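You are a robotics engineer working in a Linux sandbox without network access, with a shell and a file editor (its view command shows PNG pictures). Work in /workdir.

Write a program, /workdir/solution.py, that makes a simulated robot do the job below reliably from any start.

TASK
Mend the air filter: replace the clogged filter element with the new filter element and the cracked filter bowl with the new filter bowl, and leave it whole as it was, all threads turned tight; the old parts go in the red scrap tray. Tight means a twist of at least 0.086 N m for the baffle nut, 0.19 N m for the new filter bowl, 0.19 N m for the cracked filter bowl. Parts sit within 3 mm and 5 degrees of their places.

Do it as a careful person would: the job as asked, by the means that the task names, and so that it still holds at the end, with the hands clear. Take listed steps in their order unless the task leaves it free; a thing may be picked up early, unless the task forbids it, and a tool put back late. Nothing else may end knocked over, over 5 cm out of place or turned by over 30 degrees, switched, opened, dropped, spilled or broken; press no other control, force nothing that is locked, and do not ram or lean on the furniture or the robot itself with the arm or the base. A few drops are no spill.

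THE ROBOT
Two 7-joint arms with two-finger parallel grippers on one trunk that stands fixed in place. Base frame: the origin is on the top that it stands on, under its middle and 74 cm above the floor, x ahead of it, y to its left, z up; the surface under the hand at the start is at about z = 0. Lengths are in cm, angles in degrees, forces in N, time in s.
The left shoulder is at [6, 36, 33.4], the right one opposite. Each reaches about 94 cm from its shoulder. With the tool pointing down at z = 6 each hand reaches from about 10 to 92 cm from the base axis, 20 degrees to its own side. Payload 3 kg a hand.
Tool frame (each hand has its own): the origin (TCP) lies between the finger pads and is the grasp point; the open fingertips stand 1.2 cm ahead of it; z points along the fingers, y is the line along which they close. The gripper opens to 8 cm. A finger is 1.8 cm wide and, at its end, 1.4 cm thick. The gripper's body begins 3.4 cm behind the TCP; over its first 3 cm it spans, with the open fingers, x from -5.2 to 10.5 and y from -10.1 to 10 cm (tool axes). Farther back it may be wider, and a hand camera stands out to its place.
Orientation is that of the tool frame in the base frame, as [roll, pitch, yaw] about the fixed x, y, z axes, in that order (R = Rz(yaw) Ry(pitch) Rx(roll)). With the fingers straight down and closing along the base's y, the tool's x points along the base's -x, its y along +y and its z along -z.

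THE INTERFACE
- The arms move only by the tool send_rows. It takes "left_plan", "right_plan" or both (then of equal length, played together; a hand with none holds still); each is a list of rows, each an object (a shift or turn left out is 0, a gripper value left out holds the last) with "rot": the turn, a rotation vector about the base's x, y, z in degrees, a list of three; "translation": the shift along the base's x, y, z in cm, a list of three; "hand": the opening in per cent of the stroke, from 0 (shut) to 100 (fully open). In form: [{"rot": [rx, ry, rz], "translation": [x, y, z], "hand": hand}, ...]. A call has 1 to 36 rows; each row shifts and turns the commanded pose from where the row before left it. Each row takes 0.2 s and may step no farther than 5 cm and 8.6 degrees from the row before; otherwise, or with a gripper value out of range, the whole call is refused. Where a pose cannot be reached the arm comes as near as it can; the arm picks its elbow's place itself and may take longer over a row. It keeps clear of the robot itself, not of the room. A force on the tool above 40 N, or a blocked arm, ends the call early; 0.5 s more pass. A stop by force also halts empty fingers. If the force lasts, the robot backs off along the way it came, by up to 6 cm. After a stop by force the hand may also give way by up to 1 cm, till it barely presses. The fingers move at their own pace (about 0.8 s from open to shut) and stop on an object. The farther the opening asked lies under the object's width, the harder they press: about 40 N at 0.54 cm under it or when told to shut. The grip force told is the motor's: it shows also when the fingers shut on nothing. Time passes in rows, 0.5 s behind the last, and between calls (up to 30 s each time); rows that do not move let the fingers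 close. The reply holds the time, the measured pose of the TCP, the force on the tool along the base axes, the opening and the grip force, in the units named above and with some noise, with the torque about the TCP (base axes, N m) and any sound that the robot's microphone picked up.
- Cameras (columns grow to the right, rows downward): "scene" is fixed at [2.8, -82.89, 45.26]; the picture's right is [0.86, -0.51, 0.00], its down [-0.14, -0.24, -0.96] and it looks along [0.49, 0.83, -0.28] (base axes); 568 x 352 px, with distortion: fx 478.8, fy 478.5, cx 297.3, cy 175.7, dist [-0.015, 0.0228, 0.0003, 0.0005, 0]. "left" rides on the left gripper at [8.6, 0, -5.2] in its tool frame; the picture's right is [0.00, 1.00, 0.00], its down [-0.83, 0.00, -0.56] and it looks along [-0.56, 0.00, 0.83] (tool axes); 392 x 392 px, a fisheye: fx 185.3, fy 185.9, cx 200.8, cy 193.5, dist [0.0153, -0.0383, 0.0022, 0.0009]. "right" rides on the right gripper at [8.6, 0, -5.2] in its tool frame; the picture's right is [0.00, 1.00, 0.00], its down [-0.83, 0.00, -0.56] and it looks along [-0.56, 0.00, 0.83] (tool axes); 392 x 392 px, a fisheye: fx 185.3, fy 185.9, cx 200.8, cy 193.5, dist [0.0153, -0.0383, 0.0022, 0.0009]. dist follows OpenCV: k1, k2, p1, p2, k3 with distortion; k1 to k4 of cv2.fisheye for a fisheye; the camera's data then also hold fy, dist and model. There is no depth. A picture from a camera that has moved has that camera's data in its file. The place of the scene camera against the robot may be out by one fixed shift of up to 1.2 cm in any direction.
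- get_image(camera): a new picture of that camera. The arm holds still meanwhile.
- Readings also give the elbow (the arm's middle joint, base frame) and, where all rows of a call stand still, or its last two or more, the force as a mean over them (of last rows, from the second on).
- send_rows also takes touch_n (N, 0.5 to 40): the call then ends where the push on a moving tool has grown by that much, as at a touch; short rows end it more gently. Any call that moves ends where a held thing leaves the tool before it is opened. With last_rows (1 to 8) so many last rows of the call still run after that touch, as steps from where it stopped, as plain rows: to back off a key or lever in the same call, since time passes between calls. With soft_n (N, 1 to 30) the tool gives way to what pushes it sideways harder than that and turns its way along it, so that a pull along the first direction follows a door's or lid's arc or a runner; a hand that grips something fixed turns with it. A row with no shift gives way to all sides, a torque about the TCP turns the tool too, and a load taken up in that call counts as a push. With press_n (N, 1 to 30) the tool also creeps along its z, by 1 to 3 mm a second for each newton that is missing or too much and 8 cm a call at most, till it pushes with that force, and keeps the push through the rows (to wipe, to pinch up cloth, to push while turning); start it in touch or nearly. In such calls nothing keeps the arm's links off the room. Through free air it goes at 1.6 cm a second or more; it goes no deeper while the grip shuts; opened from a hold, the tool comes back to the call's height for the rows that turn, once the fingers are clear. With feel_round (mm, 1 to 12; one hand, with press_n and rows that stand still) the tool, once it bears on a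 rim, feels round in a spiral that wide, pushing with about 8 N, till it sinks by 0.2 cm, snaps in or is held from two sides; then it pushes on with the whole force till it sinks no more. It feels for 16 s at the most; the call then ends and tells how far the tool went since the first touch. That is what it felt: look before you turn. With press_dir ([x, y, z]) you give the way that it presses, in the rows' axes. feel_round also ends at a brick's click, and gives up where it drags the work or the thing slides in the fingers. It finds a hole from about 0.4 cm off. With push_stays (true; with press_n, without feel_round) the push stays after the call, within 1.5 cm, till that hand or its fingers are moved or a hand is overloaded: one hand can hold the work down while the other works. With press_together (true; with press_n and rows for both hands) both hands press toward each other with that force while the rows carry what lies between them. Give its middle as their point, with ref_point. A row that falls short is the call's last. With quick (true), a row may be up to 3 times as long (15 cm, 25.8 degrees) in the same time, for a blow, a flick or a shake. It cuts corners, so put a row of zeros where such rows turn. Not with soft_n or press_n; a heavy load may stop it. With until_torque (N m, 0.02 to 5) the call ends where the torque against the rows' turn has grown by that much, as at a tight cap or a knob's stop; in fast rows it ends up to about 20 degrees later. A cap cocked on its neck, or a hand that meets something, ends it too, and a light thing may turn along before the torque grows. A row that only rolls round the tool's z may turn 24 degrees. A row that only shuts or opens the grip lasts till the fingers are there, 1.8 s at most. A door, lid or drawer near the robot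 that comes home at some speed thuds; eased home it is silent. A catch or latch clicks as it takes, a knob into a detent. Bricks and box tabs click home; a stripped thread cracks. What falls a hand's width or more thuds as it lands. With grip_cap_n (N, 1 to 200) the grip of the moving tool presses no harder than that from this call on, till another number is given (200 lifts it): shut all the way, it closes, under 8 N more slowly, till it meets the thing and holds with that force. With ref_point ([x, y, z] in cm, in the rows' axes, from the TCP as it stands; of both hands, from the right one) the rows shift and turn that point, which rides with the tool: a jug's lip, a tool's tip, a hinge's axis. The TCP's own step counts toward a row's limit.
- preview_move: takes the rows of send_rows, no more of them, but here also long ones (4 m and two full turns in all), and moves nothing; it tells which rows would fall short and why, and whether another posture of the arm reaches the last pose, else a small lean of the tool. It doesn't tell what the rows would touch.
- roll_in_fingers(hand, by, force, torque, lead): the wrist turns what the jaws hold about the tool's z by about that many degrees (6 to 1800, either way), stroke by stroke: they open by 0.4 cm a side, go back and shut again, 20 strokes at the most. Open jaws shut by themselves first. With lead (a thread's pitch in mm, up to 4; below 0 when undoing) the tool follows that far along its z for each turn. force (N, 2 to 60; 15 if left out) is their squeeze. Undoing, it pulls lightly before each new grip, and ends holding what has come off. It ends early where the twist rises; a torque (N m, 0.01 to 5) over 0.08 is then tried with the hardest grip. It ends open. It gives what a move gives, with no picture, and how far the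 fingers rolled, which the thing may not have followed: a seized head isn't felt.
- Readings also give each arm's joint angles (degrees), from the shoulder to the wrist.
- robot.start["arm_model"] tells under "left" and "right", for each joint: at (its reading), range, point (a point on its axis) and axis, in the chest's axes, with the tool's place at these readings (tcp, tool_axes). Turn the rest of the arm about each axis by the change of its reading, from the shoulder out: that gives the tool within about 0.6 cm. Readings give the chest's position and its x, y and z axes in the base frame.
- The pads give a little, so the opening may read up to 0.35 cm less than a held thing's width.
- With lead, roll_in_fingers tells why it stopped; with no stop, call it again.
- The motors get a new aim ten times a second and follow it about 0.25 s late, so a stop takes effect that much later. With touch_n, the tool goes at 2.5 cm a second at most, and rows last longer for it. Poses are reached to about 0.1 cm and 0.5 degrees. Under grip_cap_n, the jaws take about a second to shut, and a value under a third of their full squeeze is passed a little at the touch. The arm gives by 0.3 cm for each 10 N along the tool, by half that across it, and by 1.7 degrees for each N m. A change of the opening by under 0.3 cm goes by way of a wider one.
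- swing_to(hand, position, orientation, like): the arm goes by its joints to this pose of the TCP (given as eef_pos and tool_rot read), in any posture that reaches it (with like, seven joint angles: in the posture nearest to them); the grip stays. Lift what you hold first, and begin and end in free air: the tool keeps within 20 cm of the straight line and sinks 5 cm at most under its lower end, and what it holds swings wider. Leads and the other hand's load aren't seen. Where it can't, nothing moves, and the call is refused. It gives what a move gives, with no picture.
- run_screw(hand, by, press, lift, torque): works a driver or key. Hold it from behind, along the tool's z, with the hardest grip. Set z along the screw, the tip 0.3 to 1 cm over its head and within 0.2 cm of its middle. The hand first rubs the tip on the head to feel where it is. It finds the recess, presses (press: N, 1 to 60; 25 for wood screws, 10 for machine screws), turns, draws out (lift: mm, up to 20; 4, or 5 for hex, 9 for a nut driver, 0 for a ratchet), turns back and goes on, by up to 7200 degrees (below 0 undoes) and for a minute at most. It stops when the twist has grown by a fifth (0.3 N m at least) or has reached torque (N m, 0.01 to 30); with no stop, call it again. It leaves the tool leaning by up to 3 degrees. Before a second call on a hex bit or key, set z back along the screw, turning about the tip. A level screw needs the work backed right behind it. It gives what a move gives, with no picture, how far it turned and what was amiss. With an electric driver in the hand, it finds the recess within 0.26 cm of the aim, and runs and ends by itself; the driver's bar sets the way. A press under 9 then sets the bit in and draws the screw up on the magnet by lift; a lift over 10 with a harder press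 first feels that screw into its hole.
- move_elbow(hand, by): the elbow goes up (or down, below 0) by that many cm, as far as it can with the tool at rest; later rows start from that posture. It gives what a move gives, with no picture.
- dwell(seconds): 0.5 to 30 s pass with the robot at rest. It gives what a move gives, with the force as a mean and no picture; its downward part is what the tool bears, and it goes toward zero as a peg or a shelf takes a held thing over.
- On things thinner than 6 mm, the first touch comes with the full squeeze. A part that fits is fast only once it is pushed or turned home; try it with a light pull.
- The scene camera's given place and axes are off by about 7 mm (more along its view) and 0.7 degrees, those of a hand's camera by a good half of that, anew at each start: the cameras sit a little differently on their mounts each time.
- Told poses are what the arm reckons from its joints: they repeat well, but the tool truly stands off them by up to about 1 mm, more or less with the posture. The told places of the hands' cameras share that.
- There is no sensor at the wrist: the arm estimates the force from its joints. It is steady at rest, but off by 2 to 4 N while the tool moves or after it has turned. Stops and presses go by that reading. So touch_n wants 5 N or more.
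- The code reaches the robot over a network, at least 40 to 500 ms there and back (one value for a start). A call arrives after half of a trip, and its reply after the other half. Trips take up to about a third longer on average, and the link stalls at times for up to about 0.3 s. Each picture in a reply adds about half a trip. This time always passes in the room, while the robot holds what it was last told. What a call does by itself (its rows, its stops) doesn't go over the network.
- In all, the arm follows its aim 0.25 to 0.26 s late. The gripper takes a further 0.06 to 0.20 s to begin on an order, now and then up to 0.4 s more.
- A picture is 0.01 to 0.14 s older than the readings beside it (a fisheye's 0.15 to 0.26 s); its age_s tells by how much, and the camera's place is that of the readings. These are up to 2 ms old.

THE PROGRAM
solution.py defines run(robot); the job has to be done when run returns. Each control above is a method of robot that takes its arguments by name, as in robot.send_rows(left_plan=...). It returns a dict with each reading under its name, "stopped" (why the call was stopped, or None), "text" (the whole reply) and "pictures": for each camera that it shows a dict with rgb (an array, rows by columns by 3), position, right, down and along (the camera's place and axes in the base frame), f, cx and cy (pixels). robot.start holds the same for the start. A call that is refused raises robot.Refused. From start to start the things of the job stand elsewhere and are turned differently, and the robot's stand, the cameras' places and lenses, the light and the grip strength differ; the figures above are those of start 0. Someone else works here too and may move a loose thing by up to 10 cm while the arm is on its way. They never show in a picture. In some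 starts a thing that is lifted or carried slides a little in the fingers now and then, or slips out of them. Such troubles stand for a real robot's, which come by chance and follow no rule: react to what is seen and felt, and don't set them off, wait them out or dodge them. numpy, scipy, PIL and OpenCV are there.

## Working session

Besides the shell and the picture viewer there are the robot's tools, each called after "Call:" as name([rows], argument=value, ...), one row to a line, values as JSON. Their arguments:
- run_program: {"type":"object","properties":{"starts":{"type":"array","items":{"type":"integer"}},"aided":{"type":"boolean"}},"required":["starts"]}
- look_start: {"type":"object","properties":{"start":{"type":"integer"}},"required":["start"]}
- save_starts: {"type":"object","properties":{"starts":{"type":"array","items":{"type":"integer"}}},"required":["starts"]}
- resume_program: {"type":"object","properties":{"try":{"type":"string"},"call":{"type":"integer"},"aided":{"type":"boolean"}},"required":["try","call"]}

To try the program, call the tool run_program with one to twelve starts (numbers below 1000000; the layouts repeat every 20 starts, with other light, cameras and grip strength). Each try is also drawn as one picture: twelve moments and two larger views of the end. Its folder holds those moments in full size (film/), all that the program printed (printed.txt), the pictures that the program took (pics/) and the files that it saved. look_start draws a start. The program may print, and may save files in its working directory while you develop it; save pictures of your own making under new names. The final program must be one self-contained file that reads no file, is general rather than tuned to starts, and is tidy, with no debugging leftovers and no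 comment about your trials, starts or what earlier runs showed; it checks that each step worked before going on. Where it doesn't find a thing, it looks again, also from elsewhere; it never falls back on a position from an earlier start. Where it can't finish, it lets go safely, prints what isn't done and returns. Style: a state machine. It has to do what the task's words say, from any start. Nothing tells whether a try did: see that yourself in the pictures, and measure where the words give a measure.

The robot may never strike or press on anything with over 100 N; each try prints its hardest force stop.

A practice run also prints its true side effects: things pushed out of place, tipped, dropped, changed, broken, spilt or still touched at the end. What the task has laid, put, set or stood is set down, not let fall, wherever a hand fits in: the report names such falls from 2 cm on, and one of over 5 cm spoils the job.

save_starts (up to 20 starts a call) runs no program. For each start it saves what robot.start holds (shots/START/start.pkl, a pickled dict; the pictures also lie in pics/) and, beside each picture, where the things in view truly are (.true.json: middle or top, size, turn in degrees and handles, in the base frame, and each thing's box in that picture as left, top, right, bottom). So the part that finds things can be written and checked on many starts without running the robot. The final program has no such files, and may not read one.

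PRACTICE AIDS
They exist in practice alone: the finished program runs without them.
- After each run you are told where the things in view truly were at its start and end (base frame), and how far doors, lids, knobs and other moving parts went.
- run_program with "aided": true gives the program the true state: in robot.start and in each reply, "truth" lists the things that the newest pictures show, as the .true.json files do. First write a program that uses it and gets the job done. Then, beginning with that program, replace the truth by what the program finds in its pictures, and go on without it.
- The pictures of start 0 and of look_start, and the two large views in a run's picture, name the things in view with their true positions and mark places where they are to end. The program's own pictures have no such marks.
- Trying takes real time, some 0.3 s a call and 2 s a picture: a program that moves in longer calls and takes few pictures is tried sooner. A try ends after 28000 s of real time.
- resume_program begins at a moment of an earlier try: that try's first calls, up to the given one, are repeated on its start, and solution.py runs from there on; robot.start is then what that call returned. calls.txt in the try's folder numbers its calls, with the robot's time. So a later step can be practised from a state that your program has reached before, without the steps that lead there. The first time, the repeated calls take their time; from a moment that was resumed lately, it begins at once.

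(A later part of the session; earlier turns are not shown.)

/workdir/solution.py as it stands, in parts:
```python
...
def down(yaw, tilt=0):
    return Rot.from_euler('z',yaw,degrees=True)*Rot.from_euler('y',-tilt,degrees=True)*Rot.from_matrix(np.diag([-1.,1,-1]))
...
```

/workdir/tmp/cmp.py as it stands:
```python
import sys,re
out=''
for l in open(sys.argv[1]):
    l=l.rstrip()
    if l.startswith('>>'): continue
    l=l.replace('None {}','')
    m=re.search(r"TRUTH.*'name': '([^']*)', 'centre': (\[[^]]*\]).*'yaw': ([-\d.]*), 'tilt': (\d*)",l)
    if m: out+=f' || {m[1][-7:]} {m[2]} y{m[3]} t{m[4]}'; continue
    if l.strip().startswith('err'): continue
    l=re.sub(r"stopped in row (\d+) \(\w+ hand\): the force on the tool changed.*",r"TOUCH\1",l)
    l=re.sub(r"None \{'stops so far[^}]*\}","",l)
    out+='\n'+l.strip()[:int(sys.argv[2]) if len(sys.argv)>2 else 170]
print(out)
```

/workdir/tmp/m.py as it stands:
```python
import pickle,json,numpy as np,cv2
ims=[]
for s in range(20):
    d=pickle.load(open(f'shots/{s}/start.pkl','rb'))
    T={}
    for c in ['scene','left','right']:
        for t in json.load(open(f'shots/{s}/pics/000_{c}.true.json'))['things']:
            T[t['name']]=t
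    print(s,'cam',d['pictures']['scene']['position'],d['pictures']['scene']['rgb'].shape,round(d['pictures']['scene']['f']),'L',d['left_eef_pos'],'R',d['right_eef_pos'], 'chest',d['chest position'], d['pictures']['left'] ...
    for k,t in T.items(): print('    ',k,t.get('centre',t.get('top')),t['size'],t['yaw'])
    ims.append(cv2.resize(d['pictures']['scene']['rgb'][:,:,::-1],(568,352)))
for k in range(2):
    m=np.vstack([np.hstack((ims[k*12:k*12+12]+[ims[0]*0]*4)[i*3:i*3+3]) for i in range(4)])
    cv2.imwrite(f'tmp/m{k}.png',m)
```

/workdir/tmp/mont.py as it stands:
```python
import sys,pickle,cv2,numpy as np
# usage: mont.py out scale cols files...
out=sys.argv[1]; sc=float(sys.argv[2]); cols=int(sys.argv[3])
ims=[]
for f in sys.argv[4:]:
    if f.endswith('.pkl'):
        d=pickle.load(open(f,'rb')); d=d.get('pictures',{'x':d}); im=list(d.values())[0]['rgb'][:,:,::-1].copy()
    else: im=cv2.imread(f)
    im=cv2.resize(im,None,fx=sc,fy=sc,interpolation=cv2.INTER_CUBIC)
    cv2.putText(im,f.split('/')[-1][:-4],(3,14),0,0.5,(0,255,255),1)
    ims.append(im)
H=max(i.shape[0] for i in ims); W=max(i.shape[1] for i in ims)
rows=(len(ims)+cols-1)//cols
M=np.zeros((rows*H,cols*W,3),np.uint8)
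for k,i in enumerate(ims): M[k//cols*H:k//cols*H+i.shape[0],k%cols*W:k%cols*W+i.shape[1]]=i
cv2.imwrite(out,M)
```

View /workdir/tmp/a.png

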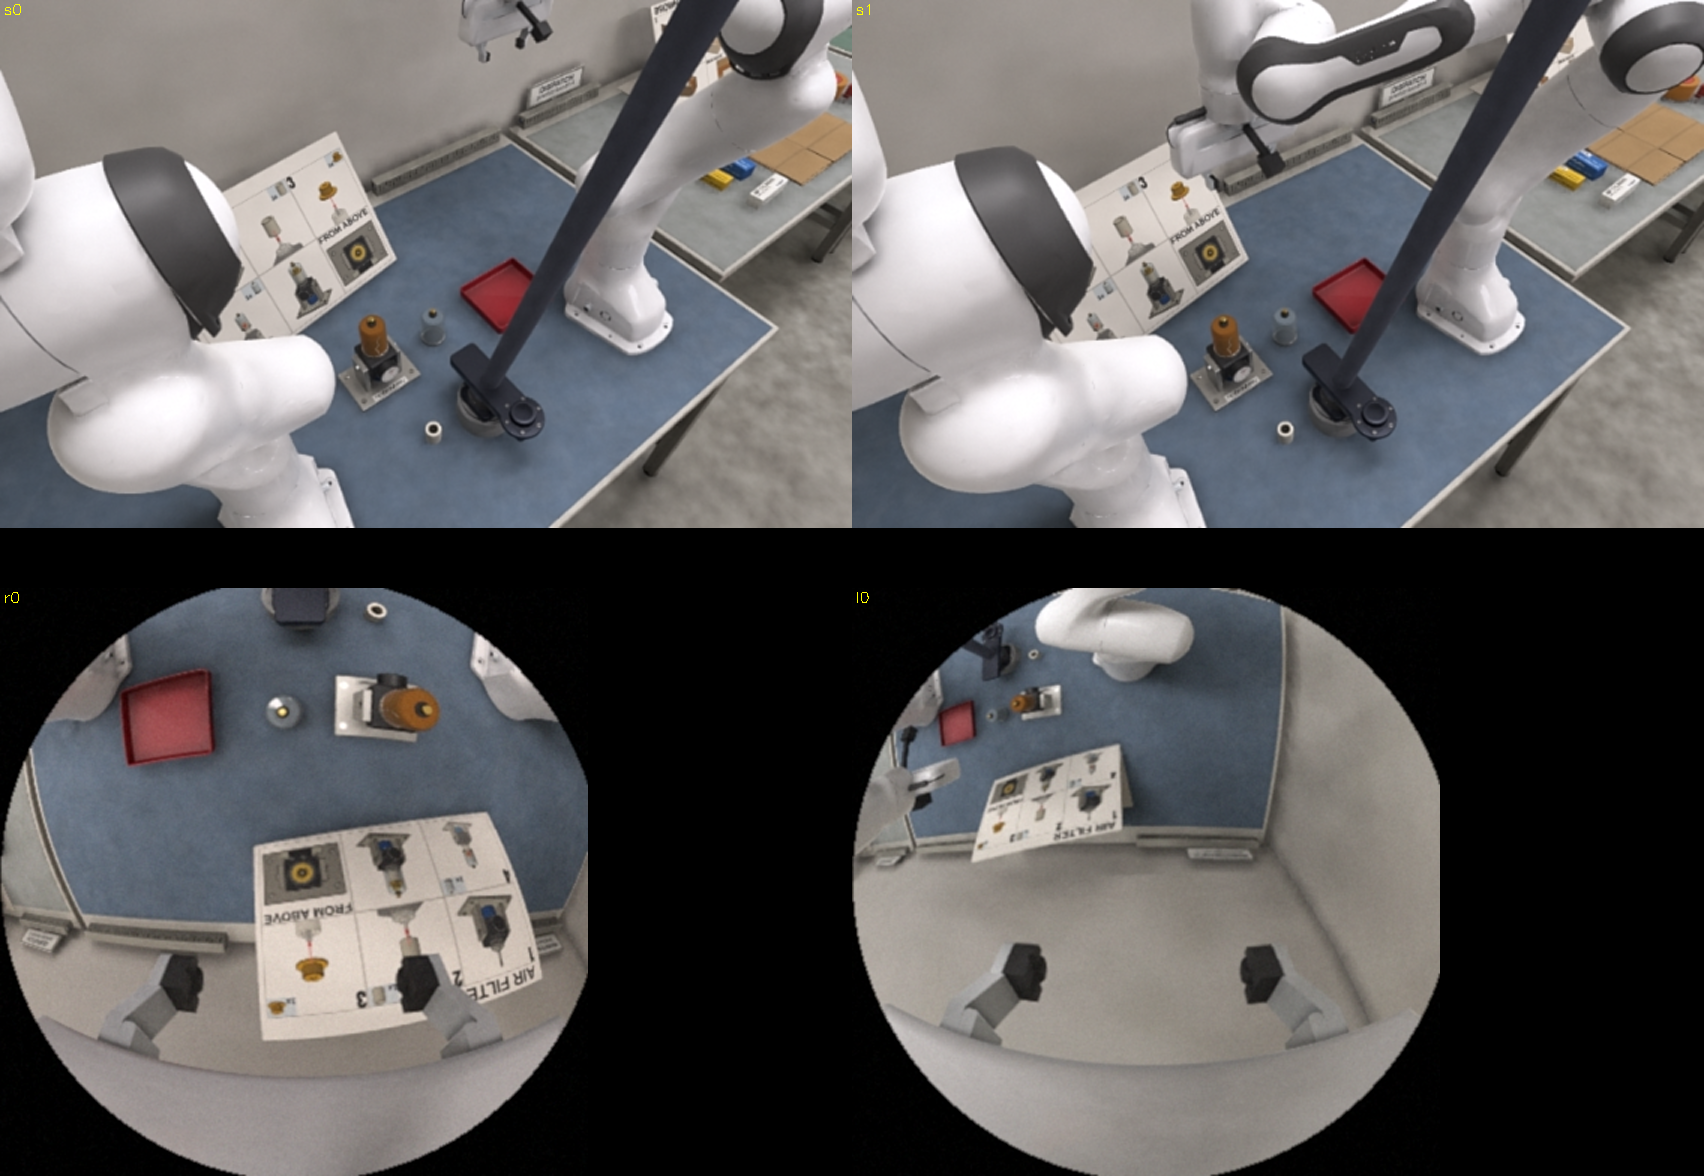

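```bash
cd /workdir; sed -n '/^def run/,$p' runs/009_start0/solution.py; python3 tmp/cmp.py runs/009_start0/printed.txt 200 | cut -c1-190 | awk 'NR<14 || NR>60' | head -90
```

```text
def run(robot):
    b=C(robot)
    b.p=np.array([32,16,15.45]); b.R=down(90)
    b.go([32,16,15.58])
    for i in range(6):
        b.rows([{'hand':0}],grip_cap_n=15)
        b.go(b.p+[0,0,-.05]); b.roll(-180); b.grip(45); b.roll(180)
    r=b.pic('left','v'); tr(r,'nut')
    b.rows([{'hand':0}],grip_cap_n=15); b.roll(-100); b.grip(45); b.roll(100)
    b.go([32,16,15.25])
    print('MEASURE')
    b.rows([{'hand':0}],grip_cap_n=60)
    for i in range(22):
        z=-b.R.as_matrix()[:,2]
        r=b.rows([{'rot':(z*-5).tolist()}]*2+[{}]*3)
        print({k:v for k,v in r.items() if 'sound' in k or 'mean' in k})
        r=b.pic('left','v'); tr(r,'nut')

443.5 [32.0, 16.01, 15.58] [179.9, -0.1, -90.3] F [2.4, -1.5, -1.7] T [0.28, 0.56, -0.12] w 3.58 0.1
445.4 [32.0, 16.01, 15.57] [-179.8, -0.3, -90.1] F [1.6, 0.5, 1.0] T [0.15, 0.44, -0.14] w 2.18 11.7
446.1 [32.0, 16.01, 15.57] [-179.8, -0.3, -90.0] F [1.3, 0.3, -0.2] T [0.09, 0.41, -0.15] w 2.18 11.4
448.8 [31.99, 16.03, 15.53] [-179.9, -0.2, 90.0] F [1.1, 0.4, -4.1] T [-0.24, 0.06, 0.17] w 2.18 11.7
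449.8 [31.98, 16.03, 15.53] [-179.9, -0.2, 90.0] F [1.3, 0.3, -3.7] T [-0.24, 0.09, 0.19] w 3.55 0.0
451.9 [31.98, 16.02, 15.52] [-180.0, 0.0, -89.6] F [1.2, -1.0, -0.7] T [0.16, 0.2, 0.04] w 3.55 0.0
453.9 [31.99, 16.01, 15.51] [179.9, -0.1, -89.9] F [2.0, -1.9, 0.8] T [0.3, 0.26, 0.03] w 2.18 11.6
454.7 [31.99, 16.01, 15.51] [179.9, -0.1, -89.9] F [1.8, -1.6, 0.6] T [0.27, 0.25, 0.03] w 2.18 11.7
456.9 [32.0, 16.02, 15.43] [-179.9, -0.2, 89.5] F [0.8, 0.6, -3.5] T [-0.21, -0.07, 0.05] w 2.18 12.0
457.9 [31.99, 16.02, 15.43] [-179.9, -0.2, 90.1] F [-0.4, -0.2, -4.4] T [-0.17, -0.04, 0.08] w 3.55 0.1
460.0 [32.03, 16.06, 15.54] [180.0, -0.1, -89.9] F [2.3, -0.1, -0.3] T [0.24, 0.32, -0.17] w 3.55 0.1
462.0 [32.0, 16.05, 15.51] [-179.9, -0.1, -90.2] F [4.2, -1.1, 0.9] T [0.28, 0.41, -0.05] w 2.14 11.4
{'left_mean force': [1.35, 0.84, -2.07], 'right_mean force': [0.31, 0.97, 0.33]} || fle nut [32.0, 16.0, 14.4] y-119.0 t0
523.1 [32.0, 16.04, 15.23] [-180.0, -0.1, 150.0] F [0.1, -1.2, -2.9] T [0.11, -0.06, 0.4] w 2.08 39.8
{'left_mean force': [0.56, 1.35, -3.73], 'right_mean force': [-0.39, 0.27, 0.05]} || fle nut [32.0, 16.0, 14.4] y-119.0 t0
524.8 [32.01, 16.04, 15.23] [-180.0, -0.1, 140.1] F [-0.6, 0.8, -3.0] T [-0.14, -0.13, 0.3] w 2.11 40.1
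{'left_mean force': [0.07, 0.03, -3.44], 'right_mean force': [-0.65, 0.35, 0.95]} || fle nut [32.0, 16.0, 14.4] y-119.0 t0
526.4 [32.01, 16.05, 15.23] [180.0, -0.1, 130.2] F [1.8, -0.1, -1.9] T [-0.15, 0.11, 0.38] w 2.08 40.7
{'left_mean force': [1.32, 0.74, -1.93], 'right_mean force': [-0.04, 0.64, 1.33]} || fle nut [32.0, 16.0, 14.4] y-120.0 t0
528.1 [32.01, 16.05, 15.23] [-180.0, 0.0, 120.3] F [0.8, 0.4, -4.2] T [-0.28, 0.23, 0.33] w 2.05 39.8
{'left_mean force': [0.35, -0.18, -3.75], 'right_mean force': [0.75, -0.3, 0.87]} || fle nut [32.0, 16.0, 14.4] y-120.0 t0
529.8 [32.01, 16.06, 15.23] [-180.0, 0.0, 110.2] F [-0.8, 1.7, -0.7] T [-0.14, 0.16, 0.35] w 2.11 40.4
{'left_mean force': [0.18, -0.35, -2.51], 'right_mean force': [1.42, -1.31, 0.74]} || fle nut [32.0, 16.0, 14.4] y-120.0 t0
531.5 [32.02, 16.07, 15.23] [180.0, -0.1, 100.2] F [2.5, -0.4, -2.3] T [0.11, 0.05, 0.44] w 2.11 40.1
{'left_mean force': [1.68, 1.84, -2.22], 'right_mean force': [1.0, -0.58, -0.46]} || fle nut [32.0, 16.0, 14.4] y-120.0 t0
533.1 [32.03, 16.09, 15.23] [-180.0, -0.1, 90.0] F [1.5, -1.3, -5.2] T [-0.02, 0.24, 0.22] w 2.05 40.2
{'left_mean force': [0.37, -0.48, -3.88], 'right_mean force': [0.67, -0.48, -0.19]} || fle nut [32.0, 16.0, 14.4] y-120.0 t0
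534.8 [32.03, 16.08, 15.25] [180.0, -0.1, 80.3] F [3.1, 4.8, -3.3] T [-0.21, -0.13, 0.35] w 2.08 40.2
{'left_mean force': [3.37, 4.02, -2.84], 'right_mean force': [-0.03, 0.58, 0.02]} || fle nut [32.0, 16.0, 14.4] y-120.0 t0
536.5 [32.03, 16.05, 15.25] [179.9, -0.1, 70.4] F [-0.5, 2.0, -2.7] T [-0.16, 0.18, 0.43] w 2.11 40.6
{'left_mean force': [0.65, 1.98, -3.28], 'right_mean force': [-0.22, 0.91, -0.19]} || fle nut [32.0, 16.0, 14.4] y-121.0 t0
538.1 [32.05, 16.07, 15.25] [180.0, -0.1, 60.2] F [0.5, 1.5, -3.6] T [-0.21, 0.12, 0.44] w 2.08 39.7
{'left_mean force': [0.58, 1.03, -3.8], 'right_mean force': [0.15, 0.52, 0.42]} || fle nut [32.0, 16.0, 14.4] y-121.0 t0
539.8 [32.04, 16.04, 15.25] [-180.0, -0.1, 50.3] F [1.2, -0.6, -5.0] T [-0.15, -0.11, 0.42] w 2.11 40.3
{'left_mean force': [0.03, 0.03, -3.98], 'right_mean force': [0.07, 0.88, 0.74]} || fle nut [32.0, 16.0, 14.4] y-121.0 t0
```

```bash
cd /workdir; python3 tmp/mont.py tmp/a.png 1.1 4 runs/010_start0/{a0,a1,a2,a3,a4,a5}.pkl runs/003_start0/{b1,b2,b3,b4,c1}.pkl runs/010_start0/e0.pkl; python3 tmp/mont.py tmp/b.png 1.1 4 runs/008_start0/{a0,a1,a2,a3,a4,a6,b0,b1,b3}.pkl runs/007_start0/{b0,b3,c0}.pkl
```

```text
(no output)
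```

View /workdir/tmp/a.png

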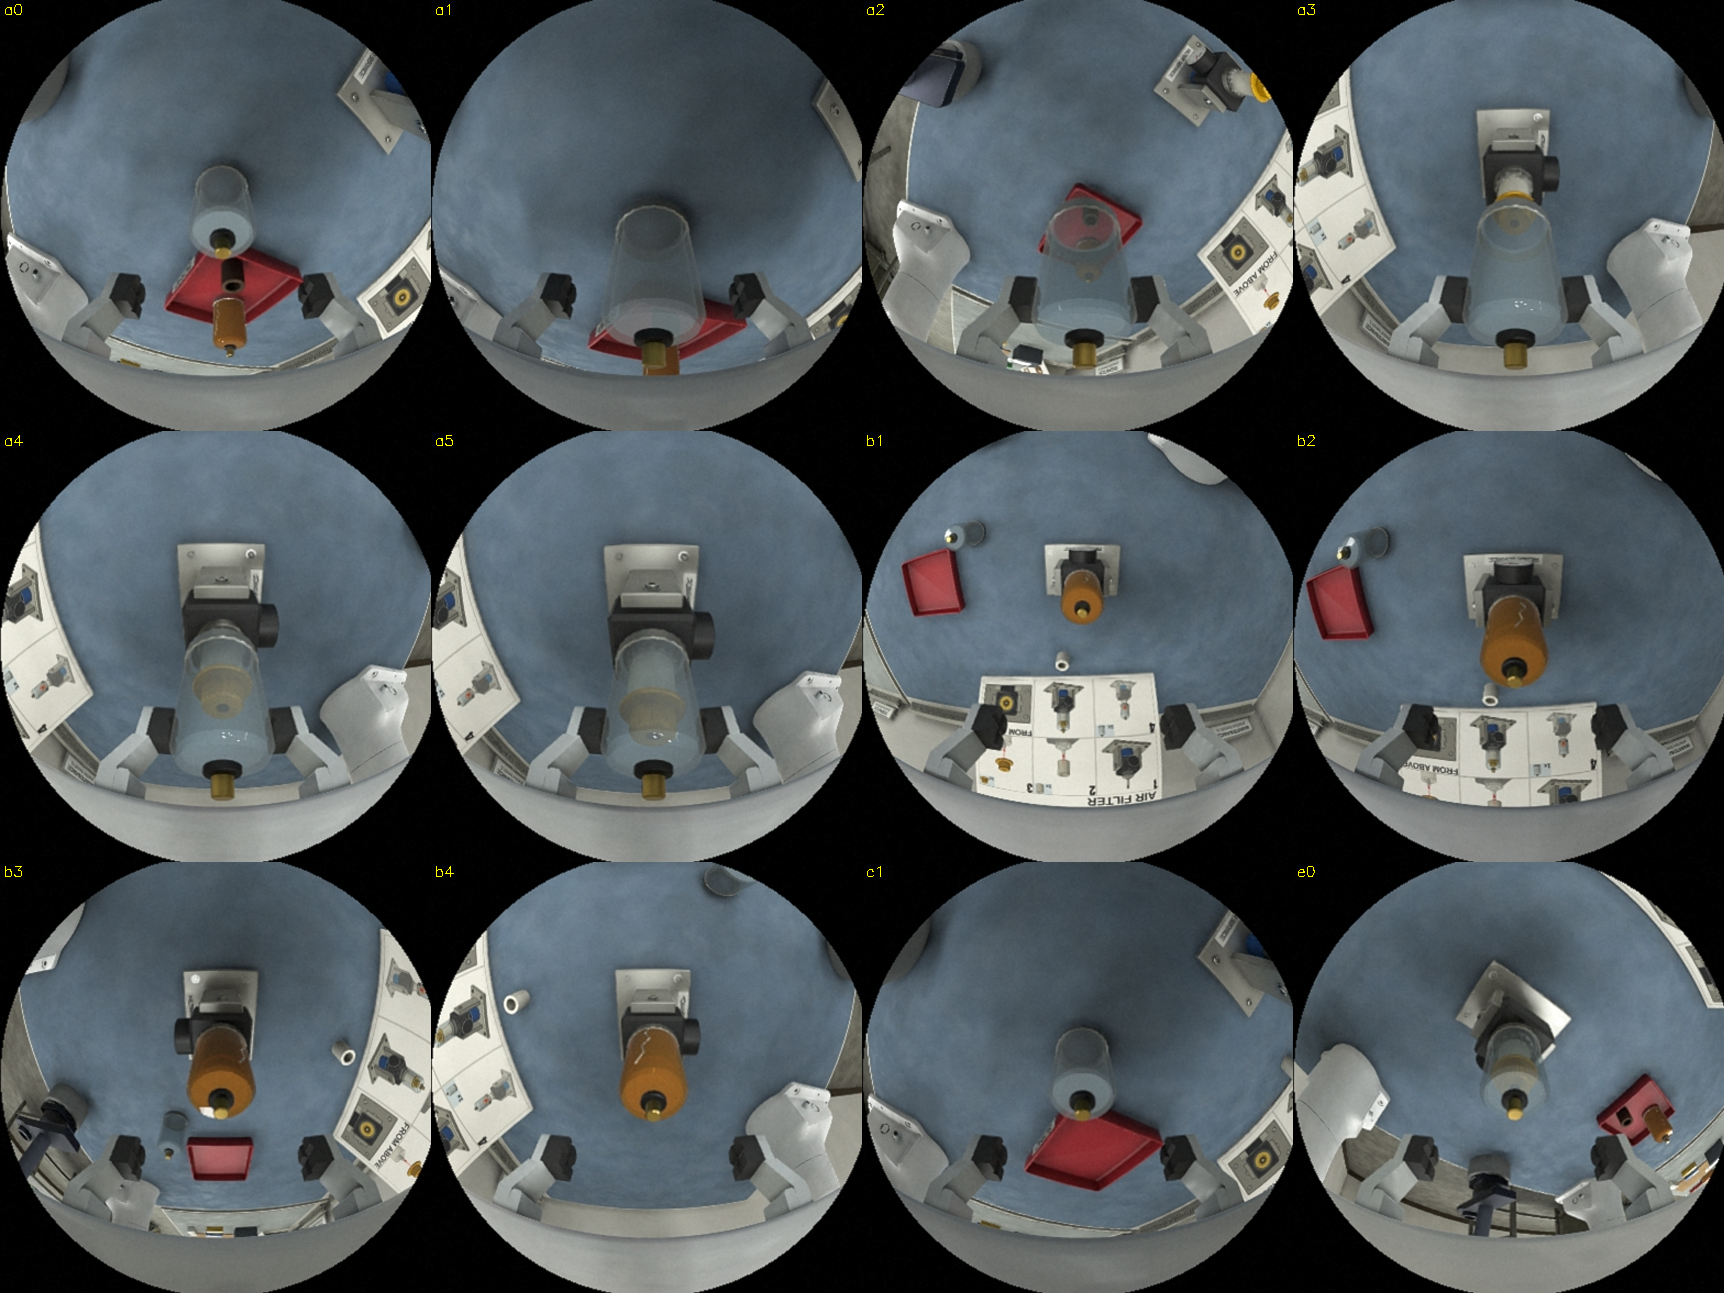

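View /workdir/tmp/b.png

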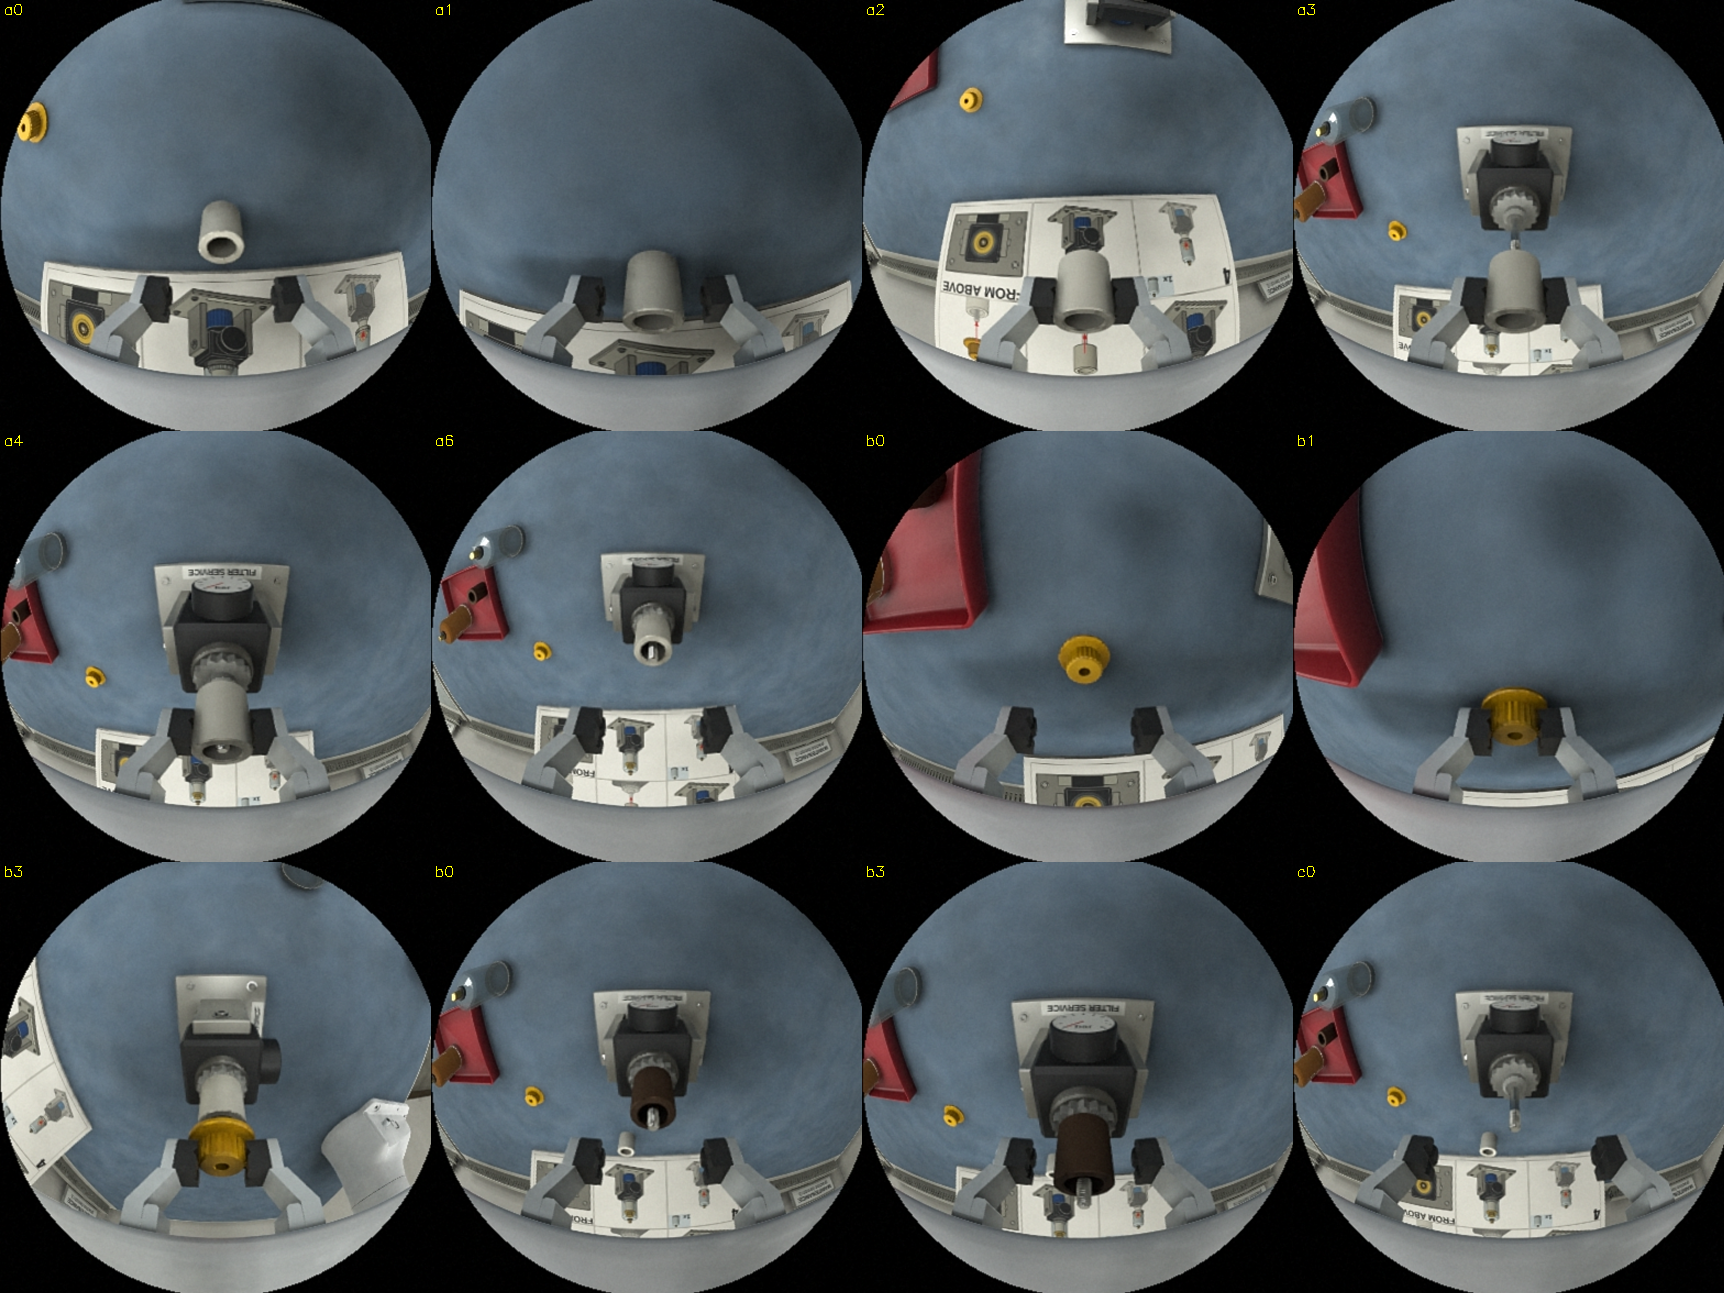

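```bash
cd /workdir; python3 tmp/m.py | grep -v cam | awk '{$1=$1};1' | sed 's/\[[^]]*\] \[/[/' | sort | uniq -c | sort -k2 | awk '{print}' | cut -c1-80 | grep -v "^ *1 .*\(element\|new filter bowl\)" ; python3 tmp/m.py | grep cam | cut -c1-200; python3 tmp/m.py | grep -v cam | awk '{print $1,$2,$3,$6,$7,$8,$9}' | sort | uniq -c | grep -v leaflet | grep -v tray
```

```text
     20 cracked filter bowl [4.4, 4.4, 8.6] -90.0
      1 leaflet [42.0, 19.3, 26.5] -101.0
      1 leaflet [42.0, 19.3, 26.5] -102.0
      1 leaflet [42.0, 19.3, 26.5] -111.0
      1 leaflet [42.0, 19.3, 26.5] -75.0
      1 leaflet [42.0, 19.3, 26.5] -79.0
      1 leaflet [42.0, 19.3, 26.5] -80.0
      1 leaflet [42.0, 19.3, 26.5] -81.0
      1 leaflet [42.0, 19.3, 26.5] -84.0
      1 leaflet [42.0, 19.3, 26.5] -85.0
      1 leaflet [42.0, 19.3, 26.5] -86.0
      1 leaflet [42.0, 19.3, 26.5] -87.0
      1 leaflet [42.0, 19.3, 26.5] -88.0
      1 leaflet [42.0, 19.3, 26.5] -91.0
      3 leaflet [42.0, 19.3, 26.5] -92.0
      2 leaflet [42.0, 19.3, 26.5] -93.0
      1 leaflet [42.0, 19.3, 26.5] -95.0
      1 leaflet [42.0, 19.3, 26.5] -97.0
      2 new filter bowl [4.4, 4.4, 8.6] -5.0
      1 red scrap tray [14.2, 12.2] -104.0
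      1 red scrap tray [14.2, 12.2] -109.0
      1 red scrap tray [14.2, 12.2] -16.0
      9 red scrap tray [14.2, 12.2] -90.0
      1 red scrap tray [14.2, 12.2] 100.0
      1 red scrap tray [14.2, 12.2] 103.0
      1 red scrap tray [14.2, 12.2] 14.0
      1 red scrap tray [14.2, 12.2] 91.0
      4 red scrap tray [15.0, 13.0, 2.5] -90.0
0 cam [  2.8  -82.89  45.26] (352, 568, 3) 479 L [56.91, 27.42, 34.26] R [57.82, -31.73, 38.38] chest [0.0, 0.02, 33.4] (392, 392, 3) 185.3
1 cam [-0.61 64.95 81.09] (352, 568, 3) 469 L [51.02, 26.06, 42.07] R [51.03, -16.61, 32.87] chest [0.0, -0.0, 33.41] (392, 392, 3) 185.3
2 cam [-38.9   34.14 116.14] (352, 568, 3) 479 L [55.02, 10.53, 43.6] R [48.24, -35.4, 36.44] chest [-0.0, -0.0, 33.39] (392, 392, 3) 185.3
3 cam [-9.5  -1.   87.01] (352, 568, 3) 265 L [64.71, 26.05, 36.98] R [59.85, -25.77, 38.98] chest [0.01, 0.02, 33.4] (392, 392, 3) 185.3
4 cam [-23.77 -31.59  69.48] (352, 568, 3) 394 L [39.06, 40.05, 39.44] R [52.18, -3.74, 35.64] chest [-0.01, -0.02, 33.39] (392, 392, 3) 185.3
5 cam [-9.09 -1.52 87.4 ] (352, 568, 3) 274 L [52.61, -0.64, 41.35] R [45.09, -38.53, 38.99] chest [0.0, 0.0, 33.4] (392, 392, 3) 185.3
6 cam [  7.5  -18.98 103.2 ] (352, 568, 3) 402 L [55.38, 14.13, 36.08] R [61.69, -28.64, 38.76] chest [-0.01, -0.0, 33.4] (392, 392, 3) 185.3
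7 cam [  5.14 -77.36  48.47] (352, 568, 3) 460 L [57.77, 33.6, 39.11] R [58.64, -23.94, 43.16] chest [-0.0, -0.0, 33.4] (392, 392, 3) 185.3
8 cam [-48.17 -64.63  47.19] (352, 568, 3) 479 L [53.22, 14.55, 43.11] R [53.18, -38.68, 34.92] chest [-0.0, 0.01, 33.38] (392, 392, 3) 185.3
9 cam [-12.   -34.97  92.84] (352, 568, 3) 414 L [57.9, 37.93, 36.8] R [52.66, -15.55, 40.74] chest [0.0, -0.0, 33.4] (392, 392, 3) 185.3
10 cam [ 6.43 64.73 74.21] (352, 568, 3) 479 L [60.78, 18.05, 33.8] R [56.48, -36.68, 37.03] chest [0.01, -0.01, 33.41] (392, 392, 3) 185.3
11 cam [-16.39  38.86  83.15] (352, 568, 3) 351 L [54.21, 13.42, 34.08] R [54.48, -32.62, 37.4] chest [0.01, 0.01, 33.41] (392, 392, 3) 185.3
12 cam [ 1.86 72.13 87.51] (352, 568, 3) 479 L [47.39, 47.51, 34.79] R [51.86, -2.98, 43.24] chest [-0.02, -0.01, 33.4] (392, 392, 3) 185.3
13 cam [-20.66 -27.27  85.88] (352, 568, 3) 474 L [41.94, 37.23, 34.99] R [55.44, -9.8, 43.24] chest [0.01, -0.01, 33.4] (392, 392, 3) 185.3
14 cam [-32.78  34.83  88.79] (352, 568, 3) 368 L [48.05, 6.5, 41.18] R [41.89, -36.49, 39.27] chest [-0.01, 0.0, 33.4] (392, 392, 3) 185.3
15 cam [  3.08 -75.9   67.8 ] (352, 568, 3) 440 L [57.09, 15.79, 40.93] R [56.0, -38.89, 36.82] chest [-0.01, -0.01, 33.4] (392, 392, 3) 185.3
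16 cam [-17.57 -21.09 103.93] (352, 568, 3) 366 L [48.46, -1.89, 34.3] R [43.02, -39.83, 42.83] chest [0.01, 0.01, 33.4] (392, 392, 3) 185.3
17 cam [ 2.16 11.16 97.9 ] (352, 568, 3) 358 L [57.94, 15.36, 43.05] R [49.51, -23.66, 38.85] chest [0.03, 0.02, 33.41] (392, 392, 3) 185.3
18 cam [-10.43  -1.78  86.53] (352, 568, 3) 225 L [55.38, 8.2, 36.09] R [46.49, -44.37, 34.03] chest [0.02, -0.0, 33.4] (392, 392, 3) 185.3
19 cam [-47.81 -44.22 104.33] (352, 568, 3) 479 L [46.9, 44.9, 40.66] R [54.35, 0.84, 43.45] chest [-0.0, 0.01, 33.39] (392, 392, 3) 185.3
     20 cracked filter bowl 13.3] [4.4, 4.4, 8.6]
     20 new filter bowl 4.3] [4.4, 4.4, 8.6]
     20 new filter element 1.6] [2.6, 2.6, 3.2]
```

```bash
mkdir -p /workdir/src; cd /workdir/src; cat > a_head.py <<'E'
"""Mends the air filter: new element, new bowl, old parts into the scrap tray.

Lengths are in cm, angles in degrees, forces in N and twists in N m. A pose of a hand is the
array [x, y, z, yaw, tilt]: the fingers point down, the hand is turned by yaw about the
vertical and then leans by tilt about the line along which the fingers close.
"""
from dataclasses import dataclass, field
from enum import Enum, auto
from itertools import product

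import cv2
import numpy as np
from scipy.optimize import least_squares
from scipy.spatial.transform import Rotation

UP = np.array([0.0, 0.0, 1.0])


class Trouble(Exception):
    """A step did not work."""


class Dropped(Exception):
    """The held part has left the fingers."""


# ---------------------------------------------------------------------------- the things

@dataclass(frozen=True)
class Shape:
    """A round part. Heights count from its foot, the end that faces the filter."""
    radius: float        # the widest
    height: float
    width: float         # where the fingers hold it
    grip: float          # height of the grasp point
    opening: float       # of the fingers when they come for it
    squeeze: float
    seat: float          # height of the foot above the table when it is home on the filter
    clear: float         # the same where it has come clear of the filter
    pitch: float = 0.0
    thread: float = 0.0  # how far above the seat the thread takes hold
    tight: float = 0.0


BOWL = Shape(radius=2.2, height=8.6, width=4.4, grip=5.75, opening=7.0, squeeze=22, seat=9.0,
             clear=16.4, pitch=0.2, thread=0.55, tight=0.19)
NUT = Shape(radius=1.65, height=1.6, width=2.15, grip=1.7, opening=4.6, squeeze=22, seat=13.6,
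            clear=15.8, pitch=0.1, thread=0.62, tight=0.086)
ELEMENT = Shape(radius=1.3, height=3.2, width=2.6, grip=2.4, opening=5.2, squeeze=15, seat=10.4,
                clear=15.7)

TRAY_INSIDE = np.array([7.1, 6.1])   # half sides
TRAY_WALL, TRAY_RIM, TRAY_FLOOR = 0.4, 2.5, 0.4
LEAFLET_HALF_WIDTH, LEAFLET_DEPTH, LEAFLET_HEIGHT, LEAFLET_LEAN = 21.0, 19.3, 26.5, 13.4
HOUSING_RADIUS, HOUSING_TOP = 4.6, 9.6


class Place(Enum):
    FILTER = auto()
    TABLE = auto()
    TRAY = auto()
    HAND = auto()
    UNKNOWN = auto()


@dataclass(eq=False)
class Part:
    name: str
    shape: Shape
    place: Place
    foot: np.ndarray = None
    axis: np.ndarray = field(default_factory=UP.copy)

    @property
    def upright(self):
        return self.axis[2] > 0.9

    @property
    def middle(self):
        return self.foot + self.axis * self.shape.height / 2


def heading(yaw):
    """The level unit vector at this angle from the base's x."""
    return np.array([np.cos(np.radians(yaw)), np.sin(np.radians(yaw)), 0.0])


def to_local(points, flat):
    """Points in the axes of a thing that stands at flat = [x, y, yaw]."""
    axes = np.array([heading(flat[2]), heading(flat[2] + 90), UP])
    return (points - [flat[0], flat[1], 0.0]) @ axes.T


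def from_local(points, flat):
    axes = np.array([heading(flat[2]), heading(flat[2] + 90), UP])
    return np.asarray(points) @ axes + [flat[0], flat[1], 0.0]


def make_pose(point, yaw, tilt=0.0):
    return np.array([*point, yaw, tilt], float)


def raised(pose, by):
    return pose + [0, 0, by, 0, 0]


def at_height(pose, z):
    return raised(pose, z - pose[2])


def tool_frame(poses):
    """The orientation of the tool at one pose or at each of many."""
    poses = np.asarray(poses)
    angles = np.stack([poses[..., 3], 180.0 - poses[..., 4]], -1)
    return Rotation.from_euler('ZY', angles, degrees=True)
E
cat > c_room.py <<'E'


# ---------------------------------------------------------------------------- keeping clear

def grid(xs, ys, zs, radius=0.0):
    return np.array([[x, y, z, radius] for x, y, z in product(xs, ys, zs)])


HAND_BODY = np.vstack([
    grid(np.linspace(-5.2, 3.5, 7), np.linspace(-10.1, 10.1, 14), [-3.4]),
    grid([-5.2, 3.5], np.linspace(-10.1, 10.1, 9), [-6.5, -10.0]),
    grid(np.linspace(5.0, 10.8, 5), [-2.5, 0.0, 2.5], [-3.4, -8.0]),
    grid([0.0], [0.0], [-14.0, -18.0, -22.0], radius=6.0)])
WRIST_BEHIND, WRIST_OFFSET, WRIST_RADIUS = 20.7, 8.8, 6.5


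def hand_balls(poses, opening, shoulder):
    """Balls that cover the hand and the wrist at each pose: their middles and their radii."""
    inner = opening / 2
    balls = np.vstack([HAND_BODY] + [
        grid([-0.9, 0.9], [side * inner, side * (inner + thick)], [z])
        for side in (-1, 1) for z, thick in ((1.2, 1.4), (-0.8, 1.9), (-2.4, 2.8))])
    frames = tool_frame(poses).as_matrix()
    middles = poses[:, None, :3] + np.einsum('nij,kj->nki', frames, balls[:, :3])
    wrist = poses[:, :3] - WRIST_BEHIND * frames[:, :, 2]
    inward = (shoulder - wrist) * [1, 1, 0]
    wrist = wrist + WRIST_OFFSET * inward / np.linalg.norm(inward, axis=1, keepdims=True)
    return np.concatenate([middles, wrist[:, None]], 1), np.append(balls[:, 3], WRIST_RADIUS)


def prism_gap(side, above):
    return np.hypot(np.maximum(side, 0), np.maximum(above, 0)) + np.minimum(np.maximum(side, above), 0)


def post_gap(points, middle, radius, top):
    side = np.hypot(points[..., 0] - middle[0], points[..., 1] - middle[1]) - radius
    return prism_gap(side, points[..., 2] - top)


class Room:
    """What stands on the table, as far as it is known."""

    def __init__(self):
        self.old_bowl = Part('cracked filter bowl', BOWL, Place.FILTER)
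        self.nut = Part('baffle nut', NUT, Place.FILTER)
        self.old_element = Part('clogged filter element', ELEMENT, Place.FILTER)
        self.new_element = Part('new filter element', ELEMENT, Place.UNKNOWN)
        self.new_bowl = Part('new filter bowl', BOWL, Place.UNKNOWN)
        self.parts = [self.old_bowl, self.nut, self.old_element, self.new_element, self.new_bowl]
        self.filter = None   # [x, y] of its axis
        self.tray = None     # [x, y, yaw] of its middle and long side
        self.leaflet = None  # [x, y, yaw] of the middle of its front edge, facing inward

    def seat(self, shape):
        return np.array([*self.filter, shape.seat])

    def gaps(self, points, but=None):
        """The distance from each point to the nearest thing other than the given part."""
        gaps = [post_gap(points, (0, 0), 4.3, 10.0), post_gap(points, (0, 0), 1.7, 200.0)]
        gaps += [post_gap(points, (6, y), 7.0, 40.0) for y in (-36, 36)]
        if self.filter is not None:
            gaps += [post_gap(points, self.filter, HOUSING_RADIUS, HOUSING_TOP),
                     post_gap(points, self.filter, 6.5, 0.6)]
            if but is None or but.place != Place.FILTER:
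                top = max([NUT.seat + NUT.height] + [part.shape.seat + part.shape.height
                                                     for part in self.parts if part.place == Place.FILTER])
                gaps.append(post_gap(points, self.filter, BOWL.radius, top))
        for part in self.parts:
            if part is not but and part.place in (Place.TABLE, Place.TRAY):
                radius, top = part.shape.radius, part.middle[2] + part.shape.height / 2
                if not part.upright:
                    radius, top = np.hypot(radius, part.shape.height / 2), part.middle[2] + radius
                gaps.append(post_gap(points, part.middle, radius, top))
        if self.tray is not None:
            outside = (np.abs(to_local(points, self.tray)[..., :2]) - TRAY_INSIDE).max(-1)
            gaps.append(prism_gap(np.abs(outside - TRAY_WALL / 2) - TRAY_WALL / 2, points[..., 2] - TRAY_RIM))
        if self.leaflet is not None:
            depth, across, z = np.moveaxis(to_local(points, self.leaflet), -1, 0)
            face = (z * LEAFLET_LEAN - depth * LEAFLET_HEIGHT) / np.hypot(LEAFLET_LEAN, LEAFLET_HEIGHT)
            profile = np.max([face, z - LEAFLET_HEIGHT, depth - LEAFLET_DEPTH], 0)
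            gaps.append(prism_gap(np.abs(across) - LEAFLET_HALF_WIDTH, profile))
        return np.min(gaps, 0)

    def clearance(self, poses, opening, shoulder, but=None, load=None):
        """How far the hand, with the part it carries, stays from all else at each pose."""
        poses = np.atleast_2d(poses)
        middles, radii = hand_balls(poses, opening, shoulder)
        gaps = (self.gaps(middles, but) - radii).min(1)
        gaps = np.minimum(gaps, 3 * middles[:, :len(HAND_BODY), 2].min(1))
        if load is not None:
            shape = load.shape
            rim = np.array([heading(yaw) * shape.radius - UP * shape.grip for yaw in range(0, 360, 45)])
            gaps = np.minimum(gaps, self.gaps(poses[:, None, :3] + rim, load).min(1))
        return gaps
E
cat > d_arm.py <<'E'


# ---------------------------------------------------------------------------- moving

STILL = {}
FULL_OPENING = 8.0


def fingers(opening):
    return {'hand': float(np.clip(100 * opening / FULL_OPENING, 0, 100))}


def between(start, goal, count):
    return start + np.linspace(0, 1, count + 1)[1:, None] * (goal - start)


class Arm:
    """One arm. It keeps track of the pose that it has been told to take."""

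    def __init__(self, robot, side):
        self.robot, self.side = robot, side
        self.sign = 1 if side == 'left' else -1
        self.shoulder = np.array([6.0, 36.0 * self.sign, 33.4])
        self.easy_yaw = -90.0 * self.sign
        self.yaws = self.easy_yaw + np.arange(-135, 136, 15)
        self.reading = robot.start
        self.opening = FULL_OPENING
        self.aim = np.zeros(5)
        self.adopt_reading()

    def read(self, name):
        return self.reading[f'{self.side}_{name}']

    @property
    def position(self):
        return np.array(self.read('eef_pos'), float)

    @property
    def orientation(self):
        return Rotation.from_euler('xyz', self.read('tool_rot'), degrees=True)

    def adopt_reading(self):
        """Takes the measured pose as the one aimed at, as the robot does after a stop."""
        self.frame = self.orientation
        axes = self.frame.as_matrix()
        yaw = np.degrees(np.arctan2(-axes[0, 1], axes[1, 1]))
        yaw = self.aim[3] + (yaw - self.aim[3] + 180) % 360 - 180
        self.aim = make_pose(self.position, yaw, np.degrees(np.arctan2(-axes[2, 0], -axes[2, 2])))

    def rows(self, steps, stride, swing):
        """The rows for these steps (poses, or rows given as they are), each with the aim after it."""
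        rows, aim, frame = [], self.aim, self.frame
        for step in steps:
            if isinstance(step, dict):
                rows.append((step, aim, frame))
                continue
            change = step - aim
            rolls = (np.abs([*change[:2], step[4], aim[4]]).max() < 1e-6 and abs(change[2]) < 0.3
                     and (frame * tool_frame(aim).inv()).magnitude() < 1e-6)
            count = max(np.linalg.norm(change[:3]) / stride,
                        np.hypot(*change[3:]) / (max(swing, 23) if rolls else swing), 1)
            for pose in between(aim, step, int(np.ceil(count - 1e-9))):
                turned = tool_frame(pose)
                row = {'translation': (pose - aim)[:3].tolist(),
                       'rot': (turned * frame.inv()).as_rotvec(degrees=True).tolist()}
                aim, frame = pose, turned
                rows.append((row, aim, frame))
        return rows

    def reaches(self, path):
        plan = [row for row, _, _ in self.rows(path, stride=100, swing=60)]
        try:
            return 'every row is in reach' in self.robot.preview_move(**{f'{self.side}_plan': plan})
        except self.robot.Refused:
            return False

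    def move(self, *steps, stride=4.0, **options):
        """Goes through the steps. Tells whether it came to their end."""
        rows = self.rows(steps, stride, swing=7.5)
        for first in range(0, len(rows), 36):
            batch = rows[first:first + 36]
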